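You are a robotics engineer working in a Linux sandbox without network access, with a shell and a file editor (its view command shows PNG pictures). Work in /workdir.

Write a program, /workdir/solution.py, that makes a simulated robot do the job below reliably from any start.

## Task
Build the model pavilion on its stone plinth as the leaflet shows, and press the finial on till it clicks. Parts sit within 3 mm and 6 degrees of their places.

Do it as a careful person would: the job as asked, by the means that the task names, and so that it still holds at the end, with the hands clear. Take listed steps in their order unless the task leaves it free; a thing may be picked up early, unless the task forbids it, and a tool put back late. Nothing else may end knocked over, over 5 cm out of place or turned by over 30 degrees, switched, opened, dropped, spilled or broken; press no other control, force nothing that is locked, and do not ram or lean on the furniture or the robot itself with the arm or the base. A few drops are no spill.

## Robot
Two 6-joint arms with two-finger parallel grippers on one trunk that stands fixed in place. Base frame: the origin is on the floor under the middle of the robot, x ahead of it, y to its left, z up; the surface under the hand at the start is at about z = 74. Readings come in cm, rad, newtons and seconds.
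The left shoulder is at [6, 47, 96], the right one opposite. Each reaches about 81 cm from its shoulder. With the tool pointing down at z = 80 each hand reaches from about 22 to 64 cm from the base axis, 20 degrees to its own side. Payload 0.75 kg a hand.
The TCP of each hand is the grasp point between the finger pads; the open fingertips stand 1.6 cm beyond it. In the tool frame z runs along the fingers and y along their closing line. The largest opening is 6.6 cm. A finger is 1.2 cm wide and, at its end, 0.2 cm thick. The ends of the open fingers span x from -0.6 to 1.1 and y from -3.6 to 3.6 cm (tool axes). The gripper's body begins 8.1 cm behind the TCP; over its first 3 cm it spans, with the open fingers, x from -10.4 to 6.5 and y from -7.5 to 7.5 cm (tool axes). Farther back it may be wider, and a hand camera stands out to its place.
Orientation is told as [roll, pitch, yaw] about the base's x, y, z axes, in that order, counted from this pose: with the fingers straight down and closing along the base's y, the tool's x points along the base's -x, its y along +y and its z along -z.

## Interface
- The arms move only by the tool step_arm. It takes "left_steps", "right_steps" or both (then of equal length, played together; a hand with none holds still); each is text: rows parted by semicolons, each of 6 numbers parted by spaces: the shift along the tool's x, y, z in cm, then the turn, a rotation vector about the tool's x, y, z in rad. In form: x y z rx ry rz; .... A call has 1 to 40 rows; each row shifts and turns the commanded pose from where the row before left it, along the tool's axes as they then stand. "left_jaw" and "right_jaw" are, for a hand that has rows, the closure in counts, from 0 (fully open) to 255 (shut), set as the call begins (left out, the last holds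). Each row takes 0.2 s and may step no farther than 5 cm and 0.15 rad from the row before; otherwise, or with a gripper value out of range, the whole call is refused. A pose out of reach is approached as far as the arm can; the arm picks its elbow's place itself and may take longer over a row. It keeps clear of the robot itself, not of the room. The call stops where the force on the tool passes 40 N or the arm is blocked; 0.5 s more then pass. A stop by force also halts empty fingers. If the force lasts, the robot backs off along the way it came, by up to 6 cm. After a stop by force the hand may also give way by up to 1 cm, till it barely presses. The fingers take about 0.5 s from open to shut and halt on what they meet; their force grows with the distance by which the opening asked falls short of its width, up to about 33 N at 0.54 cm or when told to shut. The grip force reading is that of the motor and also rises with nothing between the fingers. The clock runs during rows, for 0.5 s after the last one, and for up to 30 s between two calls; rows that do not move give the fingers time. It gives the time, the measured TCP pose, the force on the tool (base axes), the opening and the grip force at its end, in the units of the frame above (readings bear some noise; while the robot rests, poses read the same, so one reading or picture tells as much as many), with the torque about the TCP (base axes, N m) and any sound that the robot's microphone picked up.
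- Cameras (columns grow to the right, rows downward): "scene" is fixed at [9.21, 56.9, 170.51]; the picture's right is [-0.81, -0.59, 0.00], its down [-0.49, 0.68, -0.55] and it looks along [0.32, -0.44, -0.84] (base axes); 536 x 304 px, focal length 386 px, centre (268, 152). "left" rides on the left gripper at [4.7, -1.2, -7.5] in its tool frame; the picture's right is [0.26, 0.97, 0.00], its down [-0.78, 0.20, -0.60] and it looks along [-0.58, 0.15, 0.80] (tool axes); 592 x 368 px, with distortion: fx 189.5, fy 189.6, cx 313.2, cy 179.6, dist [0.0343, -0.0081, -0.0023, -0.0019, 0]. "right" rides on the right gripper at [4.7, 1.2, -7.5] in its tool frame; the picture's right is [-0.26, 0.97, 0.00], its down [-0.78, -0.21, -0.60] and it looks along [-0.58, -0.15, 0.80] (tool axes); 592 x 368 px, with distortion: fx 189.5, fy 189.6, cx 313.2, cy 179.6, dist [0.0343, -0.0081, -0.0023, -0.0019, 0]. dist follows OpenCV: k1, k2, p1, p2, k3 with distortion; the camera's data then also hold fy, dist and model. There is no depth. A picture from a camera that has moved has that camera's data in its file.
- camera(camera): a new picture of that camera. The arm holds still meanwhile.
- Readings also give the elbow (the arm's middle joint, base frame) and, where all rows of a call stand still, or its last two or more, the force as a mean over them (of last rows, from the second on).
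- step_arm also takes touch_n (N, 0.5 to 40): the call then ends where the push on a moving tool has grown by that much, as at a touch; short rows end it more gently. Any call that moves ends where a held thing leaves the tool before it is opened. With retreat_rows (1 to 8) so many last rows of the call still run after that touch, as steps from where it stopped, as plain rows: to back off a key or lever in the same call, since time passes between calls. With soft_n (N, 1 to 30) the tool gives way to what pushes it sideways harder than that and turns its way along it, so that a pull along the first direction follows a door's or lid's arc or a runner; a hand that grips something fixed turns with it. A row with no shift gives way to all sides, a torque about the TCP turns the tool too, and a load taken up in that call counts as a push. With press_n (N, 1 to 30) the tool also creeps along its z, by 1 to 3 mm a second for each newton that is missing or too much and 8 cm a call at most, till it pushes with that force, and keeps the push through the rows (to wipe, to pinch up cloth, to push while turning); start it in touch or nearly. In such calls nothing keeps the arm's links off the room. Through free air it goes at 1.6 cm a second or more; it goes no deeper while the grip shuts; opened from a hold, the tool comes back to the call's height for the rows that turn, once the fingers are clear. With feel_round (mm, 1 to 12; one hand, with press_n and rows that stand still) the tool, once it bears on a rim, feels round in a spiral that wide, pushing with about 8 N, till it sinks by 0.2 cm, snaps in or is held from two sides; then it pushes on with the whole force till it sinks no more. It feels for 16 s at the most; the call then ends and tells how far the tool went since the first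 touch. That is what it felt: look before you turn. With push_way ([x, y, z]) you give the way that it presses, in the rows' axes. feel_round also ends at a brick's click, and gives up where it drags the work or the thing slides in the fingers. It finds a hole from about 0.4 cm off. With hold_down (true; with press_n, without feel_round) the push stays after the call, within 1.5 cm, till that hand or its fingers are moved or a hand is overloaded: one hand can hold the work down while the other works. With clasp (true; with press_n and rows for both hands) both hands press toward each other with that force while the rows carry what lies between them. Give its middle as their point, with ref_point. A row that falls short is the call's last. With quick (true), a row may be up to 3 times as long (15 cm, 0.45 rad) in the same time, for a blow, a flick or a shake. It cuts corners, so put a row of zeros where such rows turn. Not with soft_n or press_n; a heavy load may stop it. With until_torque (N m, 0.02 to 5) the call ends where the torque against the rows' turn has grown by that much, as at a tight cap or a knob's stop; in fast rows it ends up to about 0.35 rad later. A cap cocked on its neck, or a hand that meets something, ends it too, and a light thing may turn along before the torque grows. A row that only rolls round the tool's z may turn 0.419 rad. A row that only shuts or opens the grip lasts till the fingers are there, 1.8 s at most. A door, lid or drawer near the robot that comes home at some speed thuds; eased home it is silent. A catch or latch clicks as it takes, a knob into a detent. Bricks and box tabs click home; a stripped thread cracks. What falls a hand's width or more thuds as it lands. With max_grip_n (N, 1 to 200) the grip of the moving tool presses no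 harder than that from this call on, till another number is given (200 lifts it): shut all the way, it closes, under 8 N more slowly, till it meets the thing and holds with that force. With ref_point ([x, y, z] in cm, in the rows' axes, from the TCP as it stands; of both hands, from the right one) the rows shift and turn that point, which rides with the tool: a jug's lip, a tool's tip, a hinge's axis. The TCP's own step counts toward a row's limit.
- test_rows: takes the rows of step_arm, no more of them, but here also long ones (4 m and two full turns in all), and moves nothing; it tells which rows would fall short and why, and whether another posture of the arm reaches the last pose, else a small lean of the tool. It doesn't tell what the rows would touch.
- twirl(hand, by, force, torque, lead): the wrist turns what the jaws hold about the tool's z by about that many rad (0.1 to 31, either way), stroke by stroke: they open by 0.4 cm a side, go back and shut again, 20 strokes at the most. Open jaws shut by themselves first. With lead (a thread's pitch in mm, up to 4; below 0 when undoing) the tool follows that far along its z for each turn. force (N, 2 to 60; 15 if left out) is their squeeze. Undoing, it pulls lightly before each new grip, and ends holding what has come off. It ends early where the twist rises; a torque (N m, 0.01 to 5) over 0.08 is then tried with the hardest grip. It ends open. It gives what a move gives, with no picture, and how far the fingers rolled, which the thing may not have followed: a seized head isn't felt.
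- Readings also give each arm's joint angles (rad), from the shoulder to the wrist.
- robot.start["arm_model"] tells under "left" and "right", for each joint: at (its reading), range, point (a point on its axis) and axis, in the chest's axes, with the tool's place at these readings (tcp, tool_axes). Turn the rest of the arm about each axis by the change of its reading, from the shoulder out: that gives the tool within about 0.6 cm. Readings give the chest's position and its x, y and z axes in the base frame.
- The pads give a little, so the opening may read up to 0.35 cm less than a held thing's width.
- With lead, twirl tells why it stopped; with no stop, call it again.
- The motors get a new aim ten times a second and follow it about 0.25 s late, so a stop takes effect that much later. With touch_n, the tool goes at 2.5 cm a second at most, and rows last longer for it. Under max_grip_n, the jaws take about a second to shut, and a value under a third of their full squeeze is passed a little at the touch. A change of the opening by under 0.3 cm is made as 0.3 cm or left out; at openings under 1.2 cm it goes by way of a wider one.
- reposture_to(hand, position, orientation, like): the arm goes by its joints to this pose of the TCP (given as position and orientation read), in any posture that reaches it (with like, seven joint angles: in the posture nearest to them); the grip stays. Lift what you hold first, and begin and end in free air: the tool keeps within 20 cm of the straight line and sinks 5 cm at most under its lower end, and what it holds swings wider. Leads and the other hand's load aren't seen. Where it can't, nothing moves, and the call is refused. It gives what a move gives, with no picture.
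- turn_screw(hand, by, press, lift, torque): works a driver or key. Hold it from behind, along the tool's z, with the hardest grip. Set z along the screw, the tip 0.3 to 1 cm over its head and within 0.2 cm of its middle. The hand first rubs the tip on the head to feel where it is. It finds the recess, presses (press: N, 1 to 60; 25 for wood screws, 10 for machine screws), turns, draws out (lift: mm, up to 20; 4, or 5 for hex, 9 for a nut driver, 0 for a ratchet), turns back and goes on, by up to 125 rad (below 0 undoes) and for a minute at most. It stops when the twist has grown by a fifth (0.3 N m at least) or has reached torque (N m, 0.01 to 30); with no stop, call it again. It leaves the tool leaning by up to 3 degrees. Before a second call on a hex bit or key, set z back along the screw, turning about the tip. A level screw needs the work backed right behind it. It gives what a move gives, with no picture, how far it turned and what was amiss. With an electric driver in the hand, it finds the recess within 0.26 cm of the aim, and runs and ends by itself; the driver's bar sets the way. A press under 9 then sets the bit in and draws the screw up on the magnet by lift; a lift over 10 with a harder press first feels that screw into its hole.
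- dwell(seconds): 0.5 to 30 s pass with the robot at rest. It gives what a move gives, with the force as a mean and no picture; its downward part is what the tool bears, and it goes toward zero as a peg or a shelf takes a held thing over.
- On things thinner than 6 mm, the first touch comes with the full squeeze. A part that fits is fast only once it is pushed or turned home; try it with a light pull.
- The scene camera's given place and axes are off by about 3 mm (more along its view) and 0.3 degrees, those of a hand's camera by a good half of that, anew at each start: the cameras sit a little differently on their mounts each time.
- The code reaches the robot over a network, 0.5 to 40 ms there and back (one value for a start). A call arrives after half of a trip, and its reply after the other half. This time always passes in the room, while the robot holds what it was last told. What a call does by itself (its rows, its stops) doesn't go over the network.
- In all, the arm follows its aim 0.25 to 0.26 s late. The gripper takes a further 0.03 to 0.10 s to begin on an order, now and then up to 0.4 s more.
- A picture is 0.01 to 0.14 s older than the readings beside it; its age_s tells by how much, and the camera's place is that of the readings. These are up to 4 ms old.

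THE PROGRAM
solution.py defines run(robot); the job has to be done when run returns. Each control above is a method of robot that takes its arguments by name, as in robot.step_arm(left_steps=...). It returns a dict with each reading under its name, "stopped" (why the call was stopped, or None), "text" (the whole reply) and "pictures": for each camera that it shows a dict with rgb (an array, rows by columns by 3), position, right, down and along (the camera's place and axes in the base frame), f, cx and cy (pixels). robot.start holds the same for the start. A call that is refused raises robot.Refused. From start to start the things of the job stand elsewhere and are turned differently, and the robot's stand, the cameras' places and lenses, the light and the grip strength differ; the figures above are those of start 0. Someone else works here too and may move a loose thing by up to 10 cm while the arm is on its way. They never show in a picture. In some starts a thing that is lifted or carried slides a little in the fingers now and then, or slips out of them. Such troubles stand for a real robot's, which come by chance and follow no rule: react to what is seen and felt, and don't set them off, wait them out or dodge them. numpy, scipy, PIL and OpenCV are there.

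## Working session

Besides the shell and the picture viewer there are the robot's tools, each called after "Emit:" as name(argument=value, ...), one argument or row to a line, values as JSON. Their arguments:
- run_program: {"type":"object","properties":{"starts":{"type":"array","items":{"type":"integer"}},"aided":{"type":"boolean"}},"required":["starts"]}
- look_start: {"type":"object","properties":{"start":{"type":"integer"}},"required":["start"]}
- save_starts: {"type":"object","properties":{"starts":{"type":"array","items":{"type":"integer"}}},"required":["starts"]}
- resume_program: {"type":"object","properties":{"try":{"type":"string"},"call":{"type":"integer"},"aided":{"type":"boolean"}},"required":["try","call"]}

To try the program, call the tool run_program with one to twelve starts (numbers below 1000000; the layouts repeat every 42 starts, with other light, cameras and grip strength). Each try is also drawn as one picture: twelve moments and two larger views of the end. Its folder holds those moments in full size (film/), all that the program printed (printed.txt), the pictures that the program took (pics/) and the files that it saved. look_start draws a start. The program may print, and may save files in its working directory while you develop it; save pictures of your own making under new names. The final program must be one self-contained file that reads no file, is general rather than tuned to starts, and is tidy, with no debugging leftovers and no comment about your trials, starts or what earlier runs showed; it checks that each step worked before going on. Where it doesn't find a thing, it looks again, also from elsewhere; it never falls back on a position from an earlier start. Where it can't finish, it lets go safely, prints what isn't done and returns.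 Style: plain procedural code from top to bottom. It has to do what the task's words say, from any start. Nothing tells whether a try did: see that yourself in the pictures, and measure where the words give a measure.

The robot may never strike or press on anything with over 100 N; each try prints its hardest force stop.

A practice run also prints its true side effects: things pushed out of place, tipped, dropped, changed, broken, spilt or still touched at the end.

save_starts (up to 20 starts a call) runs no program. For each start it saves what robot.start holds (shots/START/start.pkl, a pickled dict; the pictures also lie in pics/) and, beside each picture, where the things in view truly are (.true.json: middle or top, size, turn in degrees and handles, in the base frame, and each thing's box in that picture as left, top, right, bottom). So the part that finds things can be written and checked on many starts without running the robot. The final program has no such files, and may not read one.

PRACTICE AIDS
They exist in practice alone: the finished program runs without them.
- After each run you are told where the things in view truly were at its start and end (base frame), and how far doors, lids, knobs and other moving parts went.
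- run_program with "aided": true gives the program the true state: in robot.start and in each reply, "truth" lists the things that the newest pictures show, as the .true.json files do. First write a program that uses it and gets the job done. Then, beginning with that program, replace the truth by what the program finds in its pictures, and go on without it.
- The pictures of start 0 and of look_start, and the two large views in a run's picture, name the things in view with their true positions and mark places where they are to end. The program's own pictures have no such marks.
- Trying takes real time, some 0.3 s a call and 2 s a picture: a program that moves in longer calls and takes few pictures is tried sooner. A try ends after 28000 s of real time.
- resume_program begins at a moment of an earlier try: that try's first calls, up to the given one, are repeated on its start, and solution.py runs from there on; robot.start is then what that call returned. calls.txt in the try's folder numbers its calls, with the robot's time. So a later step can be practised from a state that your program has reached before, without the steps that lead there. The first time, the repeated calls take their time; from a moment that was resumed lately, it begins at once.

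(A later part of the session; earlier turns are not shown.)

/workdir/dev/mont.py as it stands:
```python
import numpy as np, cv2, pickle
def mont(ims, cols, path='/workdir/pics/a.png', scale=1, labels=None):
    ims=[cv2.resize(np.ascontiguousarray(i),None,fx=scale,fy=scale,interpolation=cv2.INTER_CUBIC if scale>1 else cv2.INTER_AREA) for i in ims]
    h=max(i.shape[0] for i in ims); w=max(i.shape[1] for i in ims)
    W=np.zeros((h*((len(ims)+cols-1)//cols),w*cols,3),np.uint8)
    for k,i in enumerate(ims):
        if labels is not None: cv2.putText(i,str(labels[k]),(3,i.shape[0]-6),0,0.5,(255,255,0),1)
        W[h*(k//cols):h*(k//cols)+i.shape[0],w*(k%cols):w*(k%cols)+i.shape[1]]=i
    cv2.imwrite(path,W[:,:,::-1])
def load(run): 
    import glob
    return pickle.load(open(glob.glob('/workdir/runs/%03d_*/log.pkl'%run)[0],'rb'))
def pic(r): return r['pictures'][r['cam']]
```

View /workdir/pics/a.png

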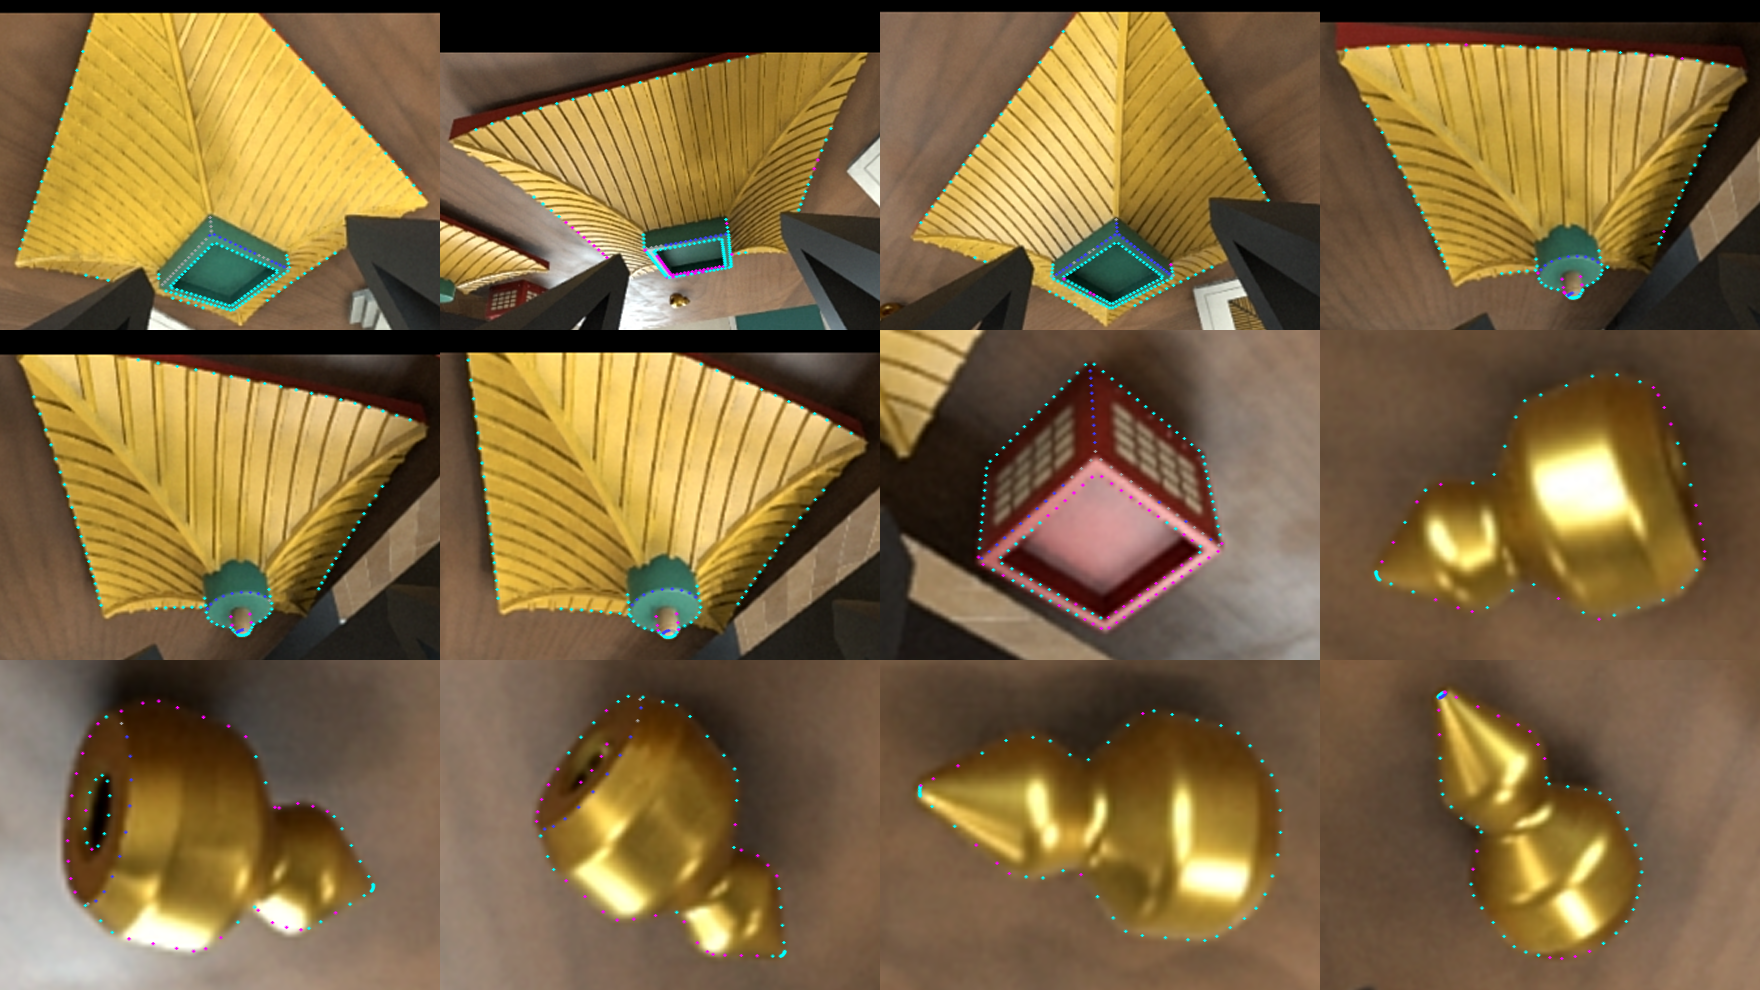

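```bash
cd /workdir && ls -la . src dev runs && cat src/10_head.py src/20_solids.py
```

```text
.:
total 40
drwxr-xr-x  8 agent agent 4096 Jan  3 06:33 .
drwxr-xr-x 22 root  root  4096 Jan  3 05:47 ..
drwxr-xr-x  2 agent agent 4096 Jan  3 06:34 dev
drwxr-xr-x  2 agent agent 4096 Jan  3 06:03 pics
drwxr-xr-x 13 agent agent 4096 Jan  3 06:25 runs
drwxr-xr-x 42 agent agent 4096 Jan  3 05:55 shots
-rw-r--r--  1 agent agent 7017 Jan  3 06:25 solution.py
drwxr-xr-x  2 agent agent 4096 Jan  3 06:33 src
drwxr-xr-x  3 agent agent 4096 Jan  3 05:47 start0

dev:
total 124
drwxr-xr-x 2 agent agent  4096 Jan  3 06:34 .
drwxr-xr-x 8 agent agent  4096 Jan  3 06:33 ..
-rw-r--r-- 1 agent agent   485 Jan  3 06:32 X14.pkl
-rw-r--r-- 1 agent agent  2440 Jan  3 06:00 base0.py
-rw-r--r-- 1 agent agent  3826 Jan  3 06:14 cal0.py
-rw-r--r-- 1 agent agent   823 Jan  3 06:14 cal1.py
-rw-r--r-- 1 agent agent  2389 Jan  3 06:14 cal2.py
-rw-r--r-- 1 agent agent 25673 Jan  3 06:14 cal7.pkl
-rw-r--r-- 1 agent agent   927 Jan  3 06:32 col.py
-rw-r--r-- 1 agent agent  1851 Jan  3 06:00 e1.py
-rw-r--r-- 1 agent agent  1543 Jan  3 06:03 e2.py
-rw-r--r-- 1 agent agent   592 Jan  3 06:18 e3.py
-rw-r--r-- 1 agent agent   938 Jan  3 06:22 e4.py
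-rw-r--r-- 1 agent agent  2883 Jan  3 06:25 e5.py
-rw-r--r-- 1 agent agent  1694 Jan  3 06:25 exp_common.py
-rw-r--r-- 1 agent agent  4392 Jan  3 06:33 lab.py
-rw-r--r-- 1 agent agent  1708 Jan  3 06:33 m1.py
-rw-r--r-- 1 agent agent  2019 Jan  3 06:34 m2.py
-rw-r--r-- 1 agent agent  1983 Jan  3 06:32 meas0.py
-rw-r--r-- 1 agent agent   780 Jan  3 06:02 mont.py
-rw-r--r-- 1 agent agent  2380 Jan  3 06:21 plinths.pkl
-rw-r--r-- 1 agent agent   779 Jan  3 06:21 plot.py
-rw-r--r-- 1 agent agent   656 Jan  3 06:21 showf.py
-rw-r--r-- 1 agent agent  1626 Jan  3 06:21 stats1.py

runs:
total 52
drwxr-xr-x 13 agent agent 4096 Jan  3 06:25 .
drwxr-xr-x  8 agent agent 4096 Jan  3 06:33 ..
drwxr-xr-x  3 agent agent 4096 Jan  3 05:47 001_start0
drwxr-xr-x  3 agent agent 4096 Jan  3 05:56 004_start14
drwxr-xr-x  4 agent agent 4096 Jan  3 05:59 005_start14
drwxr-xr-x  4 agent agent 4096 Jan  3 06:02 006_start14
drwxr-xr-x  4 agent agent 4096 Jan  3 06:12 007_start14
drwxr-xr-x  4 agent agent 4096 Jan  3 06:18 008_start14
drwxr-xr-x  4 agent agent 4096 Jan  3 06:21 009_start0
drwxr-xr-x  4 agent agent 4096 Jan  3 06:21 009_start1
drwxr-xr-x  4 agent agent 4096 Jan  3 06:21 009_start2
drwxr-xr-x  4 agent agent 4096 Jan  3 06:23 010_start14
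drwxr-xr-x  4 agent agent 4096 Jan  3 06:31 011_start14

src:
total 32
drwxr-xr-x 2 agent agent  4096 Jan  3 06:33 .
drwxr-xr-x 8 agent agent  4096 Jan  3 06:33 ..
-rw-r--r-- 1 agent agent  4796 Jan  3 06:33 10_head.py
-rw-r--r-- 1 agent agent  3342 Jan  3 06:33 20_solids.py
-rw-r--r-- 1 agent agent 11722 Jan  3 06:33 40_vision.py
"""Builds the model pavilion on its plinth with two arms and their hand cameras.

Each arm is first calibrated against the plinth. Every part is then found by its colour and shape,
measured by fitting its edges in the pictures, gripped so that its place can be reached (by way of
the other hand if need be), measured again over its place, lowered in and checked.
Lengths are in cm, angles in rad, and poses are 4 x 4 matrices in the base frame.
"""
import cv2
import numpy as np
from scipy.optimize import least_squares
from scipy.spatial import ConvexHull
from scipy.spatial.transform import Rotation

HANDS = ('left', 'right')
OTHER = {'left': 'right', 'right': 'left'}
SIDE = {'left': 1, 'right': -1}
TABLE_Z = 74.0
X, Y, Z = np.eye(3)
QUARTER = np.pi / 2


# ---------------------------------------------------------------- poses

def shift(position):
    """The pose, or stack of poses, that shifts by position."""
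    position = np.asarray(position, float)
    pose = np.tile(np.eye(4), position.shape[:-1] + (1, 1))
    pose[..., :3, 3] = position
    return pose


def spin(axis, angle):
    """The pose, or stack of poses, that turns about axis by angle."""
    vector = np.multiply.outer(angle, axis)
    pose = shift(np.zeros(vector.shape))
    pose[..., :3, :3] = Rotation.from_rotvec(vector.reshape(-1, 3)).as_matrix().reshape(pose.shape[:-2] + (3, 3))
    return pose


def inverse(pose):
    return np.linalg.inv(pose)


def carry(pose, points):
    """Points given in the frame of pose, told in the outer frame."""
    return points @ np.swapaxes(pose[..., :3, :3], -1, -2) + pose[..., None, :3, 3]


def nudged(pose, step):
    """The pose shifted by step[:3] and turned about its own origin by step[3:]."""
    moved = pose.copy()
    moved[:3, :3] = Rotation.from_rotvec(step[3:]).as_matrix() @ pose[:3, :3]
    moved[:3, 3] += step[:3]
    return moved


def difference(goal, pose):
    """The step that nudges pose into goal."""
    turn = Rotation.from_matrix(goal[:3, :3] @ pose[:3, :3].T).as_rotvec()
    return np.r_[goal[:3, 3] - pose[:3, 3], turn]


def length(vectors):
    return np.linalg.norm(vectors, axis=-1)


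def unit(vectors):
    return vectors / np.maximum(length(vectors), 1e-9)[..., None]


def ramp(values, low, high):
    return np.clip((values - low) / (high - low), 0, 1)


# ---------------------------------------------------------------- arm kinematics

SHOULDER = {'left': np.array([6.0, 47.0, 96.0]), 'right': np.array([6.0, -47.0, 96.0])}
UPPER_ARM, FOREARM, HAND_LENGTH, ELBOW_OFFSET = 30.585, 30.0, 19.975, 0.19595
JOINT_SIGN = {'left': np.array([-1, 1, 1, -1, 1, -1]), 'right': np.ones(6)}
CAMERA_MOUNT = {'left': shift([4.68, -1.26, -7.6]) @ spin(np.array([-0.5451, -0.4180, 1.2624]), 1),
                'right': shift([4.71, 1.26, -7.5]) @ spin(np.array([-0.4475, -0.5824, 1.7567]), 1)}


def forward(joints):
    """The tool's pose relative to the shoulder."""
    waist, shoulder, elbow, roll, pitch, twist = np.moveaxis(joints, -1, 0)
    return (spin(Z, waist) @ spin(Y, shoulder + ELBOW_OFFSET) @ shift(UPPER_ARM * Z)
            @ spin(Y, elbow - ELBOW_OFFSET) @ shift(FOREARM * Z)
            @ spin(Z, roll) @ spin(Y, pitch) @ spin(Z, twist) @ shift(HAND_LENGTH * Z))


def backward(tool):
    """Joint angles for a tool pose relative to the shoulder; the arm is straight where it is too short."""
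    wrist = tool[..., :3, 3] - HAND_LENGTH * tool[..., :3, 2]
    cosine = (length(wrist) ** 2 - UPPER_ARM ** 2 - FOREARM ** 2) / (2 * UPPER_ARM * FOREARM)
    bend = np.arccos(np.clip(cosine, -1, 1))
    waist = np.arctan2(wrist[..., 1], wrist[..., 0])
    lean = (np.arctan2(length(wrist[..., :2]), wrist[..., 2])
            - np.arctan2(FOREARM * np.sin(bend), UPPER_ARM + FOREARM * np.cos(bend)))
    rest = spin(Y, -lean - bend) @ spin(Z, -waist) @ tool
    return np.stack([waist, lean - ELBOW_OFFSET, bend + ELBOW_OFFSET,
                     np.arctan2(rest[..., 1, 2], rest[..., 0, 2]), np.arccos(np.clip(rest[..., 2, 2], -1, 1)),
                     np.arctan2(rest[..., 2, 1], -rest[..., 2, 0])], -1)


def shoulder_pose(hand, errors):
    return nudged(shift(SHOULDER[hand]), errors[12:])


def true_tool(hand, errors, joints):
    """The tool's true pose at these joint readings; errors holds those of joints, camera mount and base."""
    return shoulder_pose(hand, errors) @ forward(joints + errors[:6])


def camera_mount(hand, errors):
    return nudged(CAMERA_MOUNT[hand], errors[6:12])


def tool_pose(arm, joints=None):
    return true_tool(arm['hand'], arm['errors'], arm['joints'] if joints is None else joints)


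def joints_for(arm, tool):
    """The joint readings at which the tool truly has this pose."""
    return backward(inverse(shoulder_pose(arm['hand'], arm['errors'])) @ tool) - arm['errors'][:6]


# ---------------------------------------------------------------- shapes

COLOURS = ('red', 'green', 'yellow', 'stone', 'tan')
CREASE, ROUND, RIM = range(3)


def square(half_x, half_y=None):
    return np.array([[1, 1], [-1, 1], [-1, -1], [1, -1]]) * [half_x, half_y or half_x]


def circle(radius, corners=24):
    angles = np.arange(corners) * 2 * np.pi / corners
    return radius * np.c_[np.cos(angles), np.sin(angles)]


def at_height(polygon, z):
    return np.c_[polygon, np.full(len(polygon), z)]


def edge_samples(start, end, face_a, face_b, sort, colour, rough):
    """Rows of: point, direction, the normals of both faces, sort, colour, and the model's roughness."""
    count = max(1, round(length(end - start) / max(0.3, length(end - start) / 24)))
    return [np.r_[start + (end - start) * (k + 0.5) / count, unit(end - start), face_a, face_b,
                  sort, COLOURS.index(colour), rough] for k in range(count)]


def solid(colour, points, rough=0.0):
    """The convex body around these points, with its faces and samples of its edges."""
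    hull = ConvexHull(points)
    edges = []
    for a, (corners, neighbours) in enumerate(zip(hull.simplices, hull.neighbors)):
        for k, b in enumerate(neighbours):
            face_a, face_b = hull.equations[a, :3], hull.equations[b, :3]
            if a < b and face_a @ face_b < 0.9999:
                start, end = points[np.delete(corners, k)]
                edges += edge_samples(start, end, face_a, face_b, ROUND if face_a @ face_b > 0.6 else CREASE,
                                      colour, rough)
    return {'colour': colour, 'points': points[hull.vertices], 'edges': np.array(edges),
            'faces': np.unique(hull.equations.round(6), axis=0)}


def prism(colour, polygon, bottom, top, rough=0.0):
    return solid(colour, np.r_[at_height(polygon, bottom), at_height(polygon, top)], rough)


def turned(colour, profile, rough=0.0):
    """A convex body of revolution from (height, radius) pairs."""
    return solid(colour, np.vstack([at_height(circle(radius), z) for z, radius in profile]), rough)


def rim(colour, polygon, z, facing=1):
    """Samples of the edge of an opening in a level face."""
    corners = at_height(polygon, z)
    return [row for start, end in zip(corners, np.roll(corners, -1, 0))
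            for row in edge_samples(start, end, facing * Z, unit(np.cross(Z, end - start)), RIM, colour, 0.0)]


def inside(solids, points):
    within = np.zeros(len(points), bool)
    for body in solids:
        within |= (points @ body['faces'][:, :3].T + body['faces'][:, 3]).max(1) < 0
    return within


def shape(solids, rims=(), edges=None):
    """A thing made of convex bodies: its outer edges, and the boxes that stand for it in planning."""
    if edges is None:
        edges = np.vstack([body['edges'] for body in solids])
        point, face_a, face_b = edges[:, 0:3], edges[:, 6:9], edges[:, 9:12]
        edges = edges[~inside(solids, point + 0.02 * face_a - 0.01 * face_b)
                      & ~inside(solids, point + 0.02 * face_b - 0.01 * face_a)]
    points = np.vstack([body['points'] for body in solids])
    middle = (points.min(0) + points.max(0)) / 2
    return {'solids': solids, 'edges': np.vstack([edges, *rims]), 'points': points, 'middle': middle,
            'radius': length(points - middle).max()}
```

```bash
cd /workdir && cat src/40_vision.py && cat dev/lab.py
```

```text
# ---------------------------------------------------------------- pictures

FINGER = [np.array([[x, y, z] for z, half, thick in sections for x in (-half, half) for y in (0.0, thick)])
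          for sections in ([(1.6, 0.6, 0.25), (-4.0, 2.0, 1.6)], [(-3.6, 2.0, 1.6), (-4.4, 2.6, 1.9), (-8.0, 2.0, 2.0)])]


def project(view, points):
    """Pixel places of points, and whether they lie in the picture."""
    local = (points - view['pose'][:3, 3]) @ view['pose'][:3, :3]
    depth = np.maximum(local[..., 2], 0.2)
    x, y = local[..., 0] / depth, local[..., 1] / depth
    k1, k2, p1, p2 = view['distortion'][:4]
    spread = np.minimum(x * x + y * y, 4.0)
    gain = 1 + k1 * spread + k2 * spread ** 2
    near_x, near_y = np.clip(x, -2, 2), np.clip(y, -2, 2)
    bent = np.stack([x * gain + 2 * p1 * near_x * near_y + p2 * (spread + 2 * near_x ** 2),
                     y * gain + 2 * p2 * near_x * near_y + p1 * (spread + 2 * near_y ** 2)], -1)
    pixels = bent * view['focal'] + view['centre']
    return pixels, (local[..., 2] > 1) & ((pixels > 2) & (pixels < view['size'] - 3)).all(-1)


def sample(image, pixels):
    """The image at a two-dimensional array of pixel places."""
    return cv2.remap(image, pixels.astype(np.float32), None, cv2.INTER_LINEAR, borderMode=cv2.BORDER_REPLICATE)


def lens(picture):
    return {'focal': np.array([picture['f'], picture.get('fy', picture['f'])]),
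            'centre': np.array([picture['cx'], picture['cy']]) - 0.5,
            'distortion': np.array(picture.get('dist', np.zeros(5))),
            'size': np.array(picture['rgb'].shape[1::-1])}


def finger_mask(arm, width):
    """Where a hand's own fingers block its camera."""
    view = dict(arm['lens'], pose=camera_mount(arm['hand'], arm['errors']))
    mask = np.zeros(view['size'][::-1], np.uint8)
    for side in (1, -1):
        for corners in FINGER:
            pixels = project(view, (corners + Y * width / 2) * [1, side, 1])[0]
            cv2.fillConvexPoly(mask, cv2.convexHull(pixels.round().astype(np.int32)), 1)
    return cv2.dilate(mask, np.ones((7, 7), np.uint8)).astype(np.float32)


def make_view(picture, pose, blind=None):
    """A picture in linear light, with a map for each colour of how much each pixel has it."""
    light = (picture['rgb'].astype(np.float32) / 255) ** 2.2
    red, green, blue = np.moveaxis(np.log(cv2.GaussianBlur(light, (0, 0), 0.6) + 0.002), -1, 0)
    warm, golden = red - green, green - blue
    wood = (warm > 0.45) & (warm < 1.1) & (np.abs(golden - warm) < 0.3)
    bright = green - (np.median(green[wood]) if wood.sum() > 2000 else np.log(0.1))
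    maps = [ramp(warm - 0.5 * golden, 0.65, 1.15),
            ramp(-warm, 0.1, 0.6) * ramp(golden, -0.15, 0.1),
            ramp(golden - warm, 0.4, 0.85) * ramp(warm, -0.05, 0.15),
            ramp(-warm, -0.5, -0.3) * ramp(warm, -0.45, -0.25) * ramp(-golden, -1.0, -0.75) * ramp(bright, -0.3, 0.5),
            ramp(warm, 0.2, 0.35) * ramp(-warm, -1.2, -0.9) * ramp(warm - golden, -0.8, -0.5) * ramp(bright, 0.1, 0.7)]
    return dict(lens(picture), pose=pose, light=light, shade=green, maps=maps,
                blind=np.zeros(green.shape, np.float32) if blind is None else blind)


def in_sight(view, points):
    """Pixel places of points, and whether they lie in the picture and clear of the hand's own fingers."""
    pixels, shown = project(view, points)
    column, row = np.moveaxis(np.clip(pixels, 0, view['size'] - 1).astype(int), -1, 0)
    return pixels, shown & (view['blind'][row, column] == 0)


def first_hits(eye, points, things):
    """For rays from eye to points: how far along they first meet a thing (1 at the point), and its colour."""
    reach, colour = np.full(len(points), np.inf), np.full(len(points), -1)
    for thing in things:
        back = inverse(thing['pose'])
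        start = back[:3, :3] @ eye + back[:3, 3]
        rays = (points - eye) @ back[:3, :3].T
        ways = unit(rays)
        for body in thing['shape']['solids']:
            middle = body['points'].mean(0)
            near = np.flatnonzero(length(np.cross(ways, middle - start)) < length(body['points'] - middle).max())
            if len(near) == 0:
                continue
            slope = rays[near] @ body['faces'][:, :3].T + 1e-12
            crossing = -(body['faces'][:, :3] @ start + body['faces'][:, 3]) / slope
            enter = np.where(slope < 0, crossing, 0).max(1)
            hit = (enter < np.where(slope > 0, crossing, np.inf).min(1)) & (enter < reach[near])
            reach[near[hit]] = enter[hit]
            colour[near[hit]] = COLOURS.index(body['colour']) if body['colour'] in COLOURS else -1
    return reach, colour


def outline(view, thing, scene):
    """The samples of a thing's edges that this view should show, with their outward normals in the picture."""
    edges, pose, eye = thing['shape']['edges'], thing['pose'], view['pose'][:3, 3]
    points = carry(pose, edges[:, :3])
    along, face_a, face_b = (edges[:, k:k + 3] @ pose[:3, :3].T for k in (3, 6, 9))
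    sort, colour = edges[:, 12].astype(int), edges[:, 13].astype(int)
    toward, distance = unit(eye - points), length(eye - points)
    front_a, front_b = (toward * face_a).sum(1), (toward * face_b).sum(1)
    border = (sort != RIM) & (front_a * front_b < 0)
    pixels, shown = in_sight(view, points)
    shown &= border | ((sort == RIM) & (front_a > 0.25)) | ((sort == CREASE) & (np.minimum(front_a, front_b) > 0.2))
    keep = np.flatnonzero(shown)
    scale = distance[keep] / view['focal'][0]
    outward = np.where((sort == RIM)[:, None], face_b, face_a + face_b)[keep]
    across = unit(np.cross(along[keep], toward[keep]))
    across *= np.where((across * outward).sum(1) < 0, -1, 1)[:, None]
    step = across * scale[:, None]
    reach, met = first_hits(eye, np.r_[points[keep] - 1.0 * step, points[keep] + 2.5 * step], scene)
    gap = ((reach - 1).reshape(2, -1) * distance[keep])
    own, beyond = met.reshape(2, -1)
    slack = 0.5 + 8 * scale
    free = (gap.min(0) > -slack) & (own == colour[keep])
    run = unit(project(view, points[keep] + 0.01 * along[keep])[0] - pixels[keep])
    normals = np.c_[run[:, 1], -run[:, 0]]
    normals *= np.sign(((project(view, points[keep] + step)[0] - pixels[keep]) * normals).sum(1))[:, None]
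    found = {'points': points[keep], 'pixels': pixels[keep], 'normals': normals, 'colour': colour[keep],
             'rim': sort[keep] == RIM, 'border': border[keep] & (beyond != colour[keep]),
             'rough': edges[keep, 14] / scale, 'index': keep}
    return {name: values[free] for name, values in found.items()}


def match_edges(view, edges, span):
    """Looks up to span pixels to both sides of each edge sample; gives the offsets and which are sound."""
    count = len(edges['pixels'])
    if count == 0:
        return np.zeros(0), np.zeros(0, bool)
    steps = np.arange(-span - 4, span + 4.01, 0.5)
    places = edges['pixels'][:, None] + edges['normals'][:, None] * steps[:, None]
    sideways = (edges['normals'][:, ::-1] * [0.8, -0.8])[:, None]
    light = sum(sample(view['light'], places + k * sideways) for k in (-1, 0, 1)) / 3
    member = np.stack([sample(colour_map, places) for colour_map in view['maps']])[edges['colour'], np.arange(count)]
    shade = np.log(light.sum(2) + 0.01)
    member, shade = cv2.blur(member, (3, 1)), cv2.blur(shade, (3, 1))
    inner, outer = np.roll(member, 3, 1), np.roll(member, -3, 1)
    darker = np.roll(shade, 3, 1) - np.roll(shade, -3, 1)
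    crease = 2 * np.minimum(np.abs(darker), 0.45) * np.minimum(inner, outer) * (span <= 3)
    score = np.where(edges['border'][:, None], inner - outer,
                     np.where(edges['rim'][:, None], np.tanh(1.5 * darker) * (0.5 + inner / 2), crease))
    score = score * (np.abs(steps) <= span + 0.5) * (sample(view['blind'], places) < 0.5)
    best = (score - 0.2 * np.abs(steps) / span).argmax(1)
    rows = np.arange(count)
    contrast = light[rows, np.maximum(best - 4, 0)] - light[rows, np.minimum(best + 4, len(steps) - 1)]
    slope = ((np.roll(light, 1, 1) - np.roll(light, -1, 1)) * contrast[:, None]).sum(2)
    slope = cv2.GaussianBlur(slope, (5, 1), 1.0)
    peak = np.where(np.abs(np.arange(len(steps)) - best[:, None]) <= 3, slope, -np.inf).argmax(1)
    peak = np.clip(peak, 1, len(steps) - 2)
    before, top, after = slope[rows, peak - 1], slope[rows, peak], slope[rows, peak + 1]
    offsets = steps[peak] + 0.25 * np.clip((before - after) / np.minimum(before - 2 * top + after, -1e-12), -2, 2)
    return offsets, (score[rows, best] > 0.3) & (top >= np.maximum(before, after))


def fit(views, groups, scene, spans, view_slack):
    """Moves rigid groups of things, and the views, till the things' edges lie on those in the pictures.

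    A group is (things, slack): slack is a 6 x 6 matrix whose columns are the steps by which the group
    may be off, about the origin of its first thing. view_slack tells the same of a camera as six figures.
    Gives the information matrix of all steps, in units of their slack.
    """
    slacks = [slack for _, slack in groups] + [np.diag(view_slack)] * len(views)
    total = np.zeros(6 * len(slacks))
    for span in spans:
        blocks, misses, spreads = [np.zeros((0, len(total)))], [[]], [[]]
        for v, view in enumerate(views, len(groups)):
            for g, (things, slack) in enumerate(groups):
                for thing in things:
                    edges = outline(view, thing, scene)
                    offsets, sound = match_edges(view, edges, span)
                    points, pixels, normals = (edges[name][sound] for name in ('points', 'pixels', 'normals'))
                    pull = np.stack([((project(view, points + 0.001 * axis)[0] - pixels) * normals).sum(1) / 0.001
                                     for axis in np.eye(3)], 1)
                    block = np.zeros((len(points), len(total)))
                    block[:, 6 * g:6 * g + 6] = np.c_[pull, np.cross(points - things[0]['pose'][:3, 3], pull)] @ slack
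                    block[:, 6 * v:6 * v + 6] = -np.c_[pull, np.cross(points - view['pose'][:3, 3], pull)] @ slacks[v]
                    blocks.append(block)
                    misses.append(offsets[sound])
                    spreads.append(np.hypot(0.15 + 0.15 * span, edges['rough'][sound]))
        spread = np.concatenate(spreads)
        jacobian, miss = np.vstack(blocks) / spread[:, None], np.concatenate(misses) / spread
        step = np.zeros(len(total))
        for softness in (4, 2, 1.4, 1, 1):
            weight = 1 / (1 + ((miss - jacobian @ step) / softness / 1.5) ** 2) ** 2
            information = (jacobian.T * weight) @ jacobian
            step = np.linalg.solve(information + np.eye(len(total)), (jacobian.T * weight) @ miss - total)
        total += step
        moves = [slack @ part for slack, part in zip(slacks, step.reshape(-1, 6))]
        for (things, _), move in zip(groups, moves):
            motion = nudged(things[0]['pose'], move) @ inverse(things[0]['pose'])
            for thing in things:
                thing['pose'] = motion @ thing['pose']
        for view, move in zip(views, moves[len(groups):]):
            view['pose'] = nudged(view['pose'], move)
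    return information


def agreement(views, thing, scene, within=1.0):
    """The share of a thing's borders and rims that the views show where they should be, and their number."""
    good = count = 0
    for view in views:
        edges = outline(view, thing, scene)
        offsets, sound = match_edges(view, edges, 3)
        telling = edges['border'] | edges['rim']
        good += (telling & sound & (np.abs(offsets) < within + edges['rough'])).sum()
        count += telling.sum()
    return good / max(count, 12), count


import sys,glob,pickle,time,os
sys.path.insert(0,'/workdir/dev')
from mont import *
for f in sorted(glob.glob('/workdir/src/[0-9]*.py')): exec(compile(open(f).read(),f,'exec'))
np.set_printoptions(linewidth=200,suppress=True,precision=3)
def read_joints(r,h):
    T=shift(np.array(r[h+'_position'])-SHOULDER[h]); T[:3,:3]=Rotation.from_euler('xyz',r[h+'_orientation']).as_matrix()@np.diag([-1.,1,-1])
    return backward(T)
X14=pickle.load(open('/workdir/dev/X14.pkl','rb'))
def oldview(r):
    h=r['cam']; p=pic(r); arm={'hand':h,'errors':X14[h],'joints':read_joints(r['read'],h),'lens':lens(p)}
    v=make_view(p,tool_pose(arm)@camera_mount(h,X14[h]),finger_mask(arm,r['read'][h+'_width'])); v['rgb']=p['rgb']; v['arm']=arm
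    return v
def overlay(v,things,scene=None,size=(440,330),match=True,zoom=None,at=None):
    scene=scene or things
    rgb=(255*np.clip(v['light'],0,1)**(1/2.2)).astype(np.uint8)
    P,ok=project(v,carry(things[0]['pose'],things[0]['shape']['points']) if at is None else at)
    P=np.clip(P,0,v['size']); lo,hi=P.min(0)-8,P.max(0)+8; c=(lo+hi)/2; k=zoom or min(7,(np.array(size)/(hi-lo)).min())
    o=np.array(size)/2-k*c
    im=cv2.warpAffine(rgb,np.c_[k*np.eye(2),o],size,flags=cv2.INTER_CUBIC)
    for t in things:
        e=outline(v,t,scene); off,s=match_edges(v,e,3)
        for p,b,r,d,g in zip(e['pixels'],e['border'],e['rim'],off,s):
            col=((0,255,255) if b or r else (60,60,255)) if g and abs(d)<1 else ((255,0,255) if b or r else (160,160,160))
            cv2.circle(im,tuple((16*(k*p+o)).astype(int)),16,col,-1,cv2.LINE_AA,4)
    return im
def ray(v,uv):
    K=np.array([[v['focal'][0],0,v['centre'][0]],[0,v['focal'][1],v['centre'][1]],[0,0,1]])
    n=cv2.undistortPoints(np.array(uv,float).reshape(-1,1,2),K,v['distortion']).ravel()
    return unit(v['pose'][:3,:3]@np.r_[n,1])
def tri(obs):
    A=0;b=0
    for v,uv in obs:
        d=ray(v,uv); M=np.eye(3)-np.outer(d,d); A=A+M; b=b+M@v['pose'][:3,3]
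    return np.linalg.solve(A,b)
def measure(views,build,par,poses,extra=(),slack=(.3,.3,.02,.002,.002,.05),its=6,sd=0.3,vs=(.04,.04,.04,.002,.002,.002)):
    """joint fit of shape parameters, poses and views"""
    names=list(par); x=np.array([par[n] for n in names],float); x0=x.copy()
    things=[{'shape':build(**par),'pose':p} for p in poses]; scene=things+list(extra)
    fit(views,[([t],np.diag(slack)) for t in things],scene,(10,6,4),vs)
    n=len(x); N=n+6*len(things)+6*len(views); tot=np.zeros(N)
    from scipy.spatial import cKDTree
    for it in range(its):
        span=[6,4,3,3,2,2,2,2,2,2][it]; sh=build(**dict(zip(names,x)))
        for t in things: t['shape']=sh
        D=[]
        key=lambda E:np.c_[E[:,:3],E[:,6:9]+E[:,9:12]]
        for k in range(n):
            E2=build(**dict(zip(names,x+1e-3*np.eye(n)[k])))['edges']; d,i=cKDTree(key(E2)).query(key(sh['edges']))
            D.append(np.where((d<0.02)[:,None],(E2[i,:3]-sh['edges'][:,:3])/1e-3,0))
        D=np.array(D); Js=[];ms=[]
        for vi,v in enumerate(views):
            for ti,t in enumerate(things):
                e=outline(v,t,scene); off,s=match_edges(v,e,span); P=e['points'][s]
                pull=np.stack([((project(v,P+0.001*a)[0]-e['pixels'][s])*e['normals'][s]).sum(1)/0.001 for a in np.eye(3)],1)
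                J=np.zeros((len(P),N)); J[:,:n]=np.einsum('kij,ij->ik',D[:,e['index'][s]]@t['pose'][:3,:3].T,pull)*sd
                J[:,n+6*ti:n+6*ti+6]=np.c_[pull,np.cross(P-t['pose'][:3,3],pull)]*slack
                o=n+6*len(things)+6*vi; J[:,o:o+6]=-np.c_[pull,np.cross(P-v['pose'][:3,3],pull)]*vs
                Js.append(J);ms.append(off[s])
        sp=.15+.15*span; J=np.vstack(Js)/sp; m=np.concatenate(ms)/sp; st=np.zeros(N)
        for soft in (6,3,2,2):
            w=1/(1+((m-J@st)/soft)**2); H=(J.T*w)@J+np.eye(N); st=np.linalg.solve(H,(J.T*w)@m-tot)
        tot+=st; x=x+st[:n]*sd
        for ti,t in enumerate(things): t['pose']=nudged(t['pose'],st[n+6*ti:n+6*ti+6]*slack)
        for vi,v in enumerate(views): o=n+6*len(things)+6*vi; v['pose']=nudged(v['pose'],st[o:o+6]*vs)
    er=np.sqrt(np.diag(np.linalg.inv(H)))[:n]*sd
    print(', '.join('%s=%.3f(%.3f)'%a for a in zip(names,x,er)),'med px %.2f'%(np.median(abs(m-J@st))*sp),'agree',[round(float(agreement(views,t,scene)[0]),2) for t in things],things[0]['pose'][:3,3])
    return things
def place_at(x,y,z,yaw): return shift([x,y,z])@spin(Z,np.radians(yaw))
```

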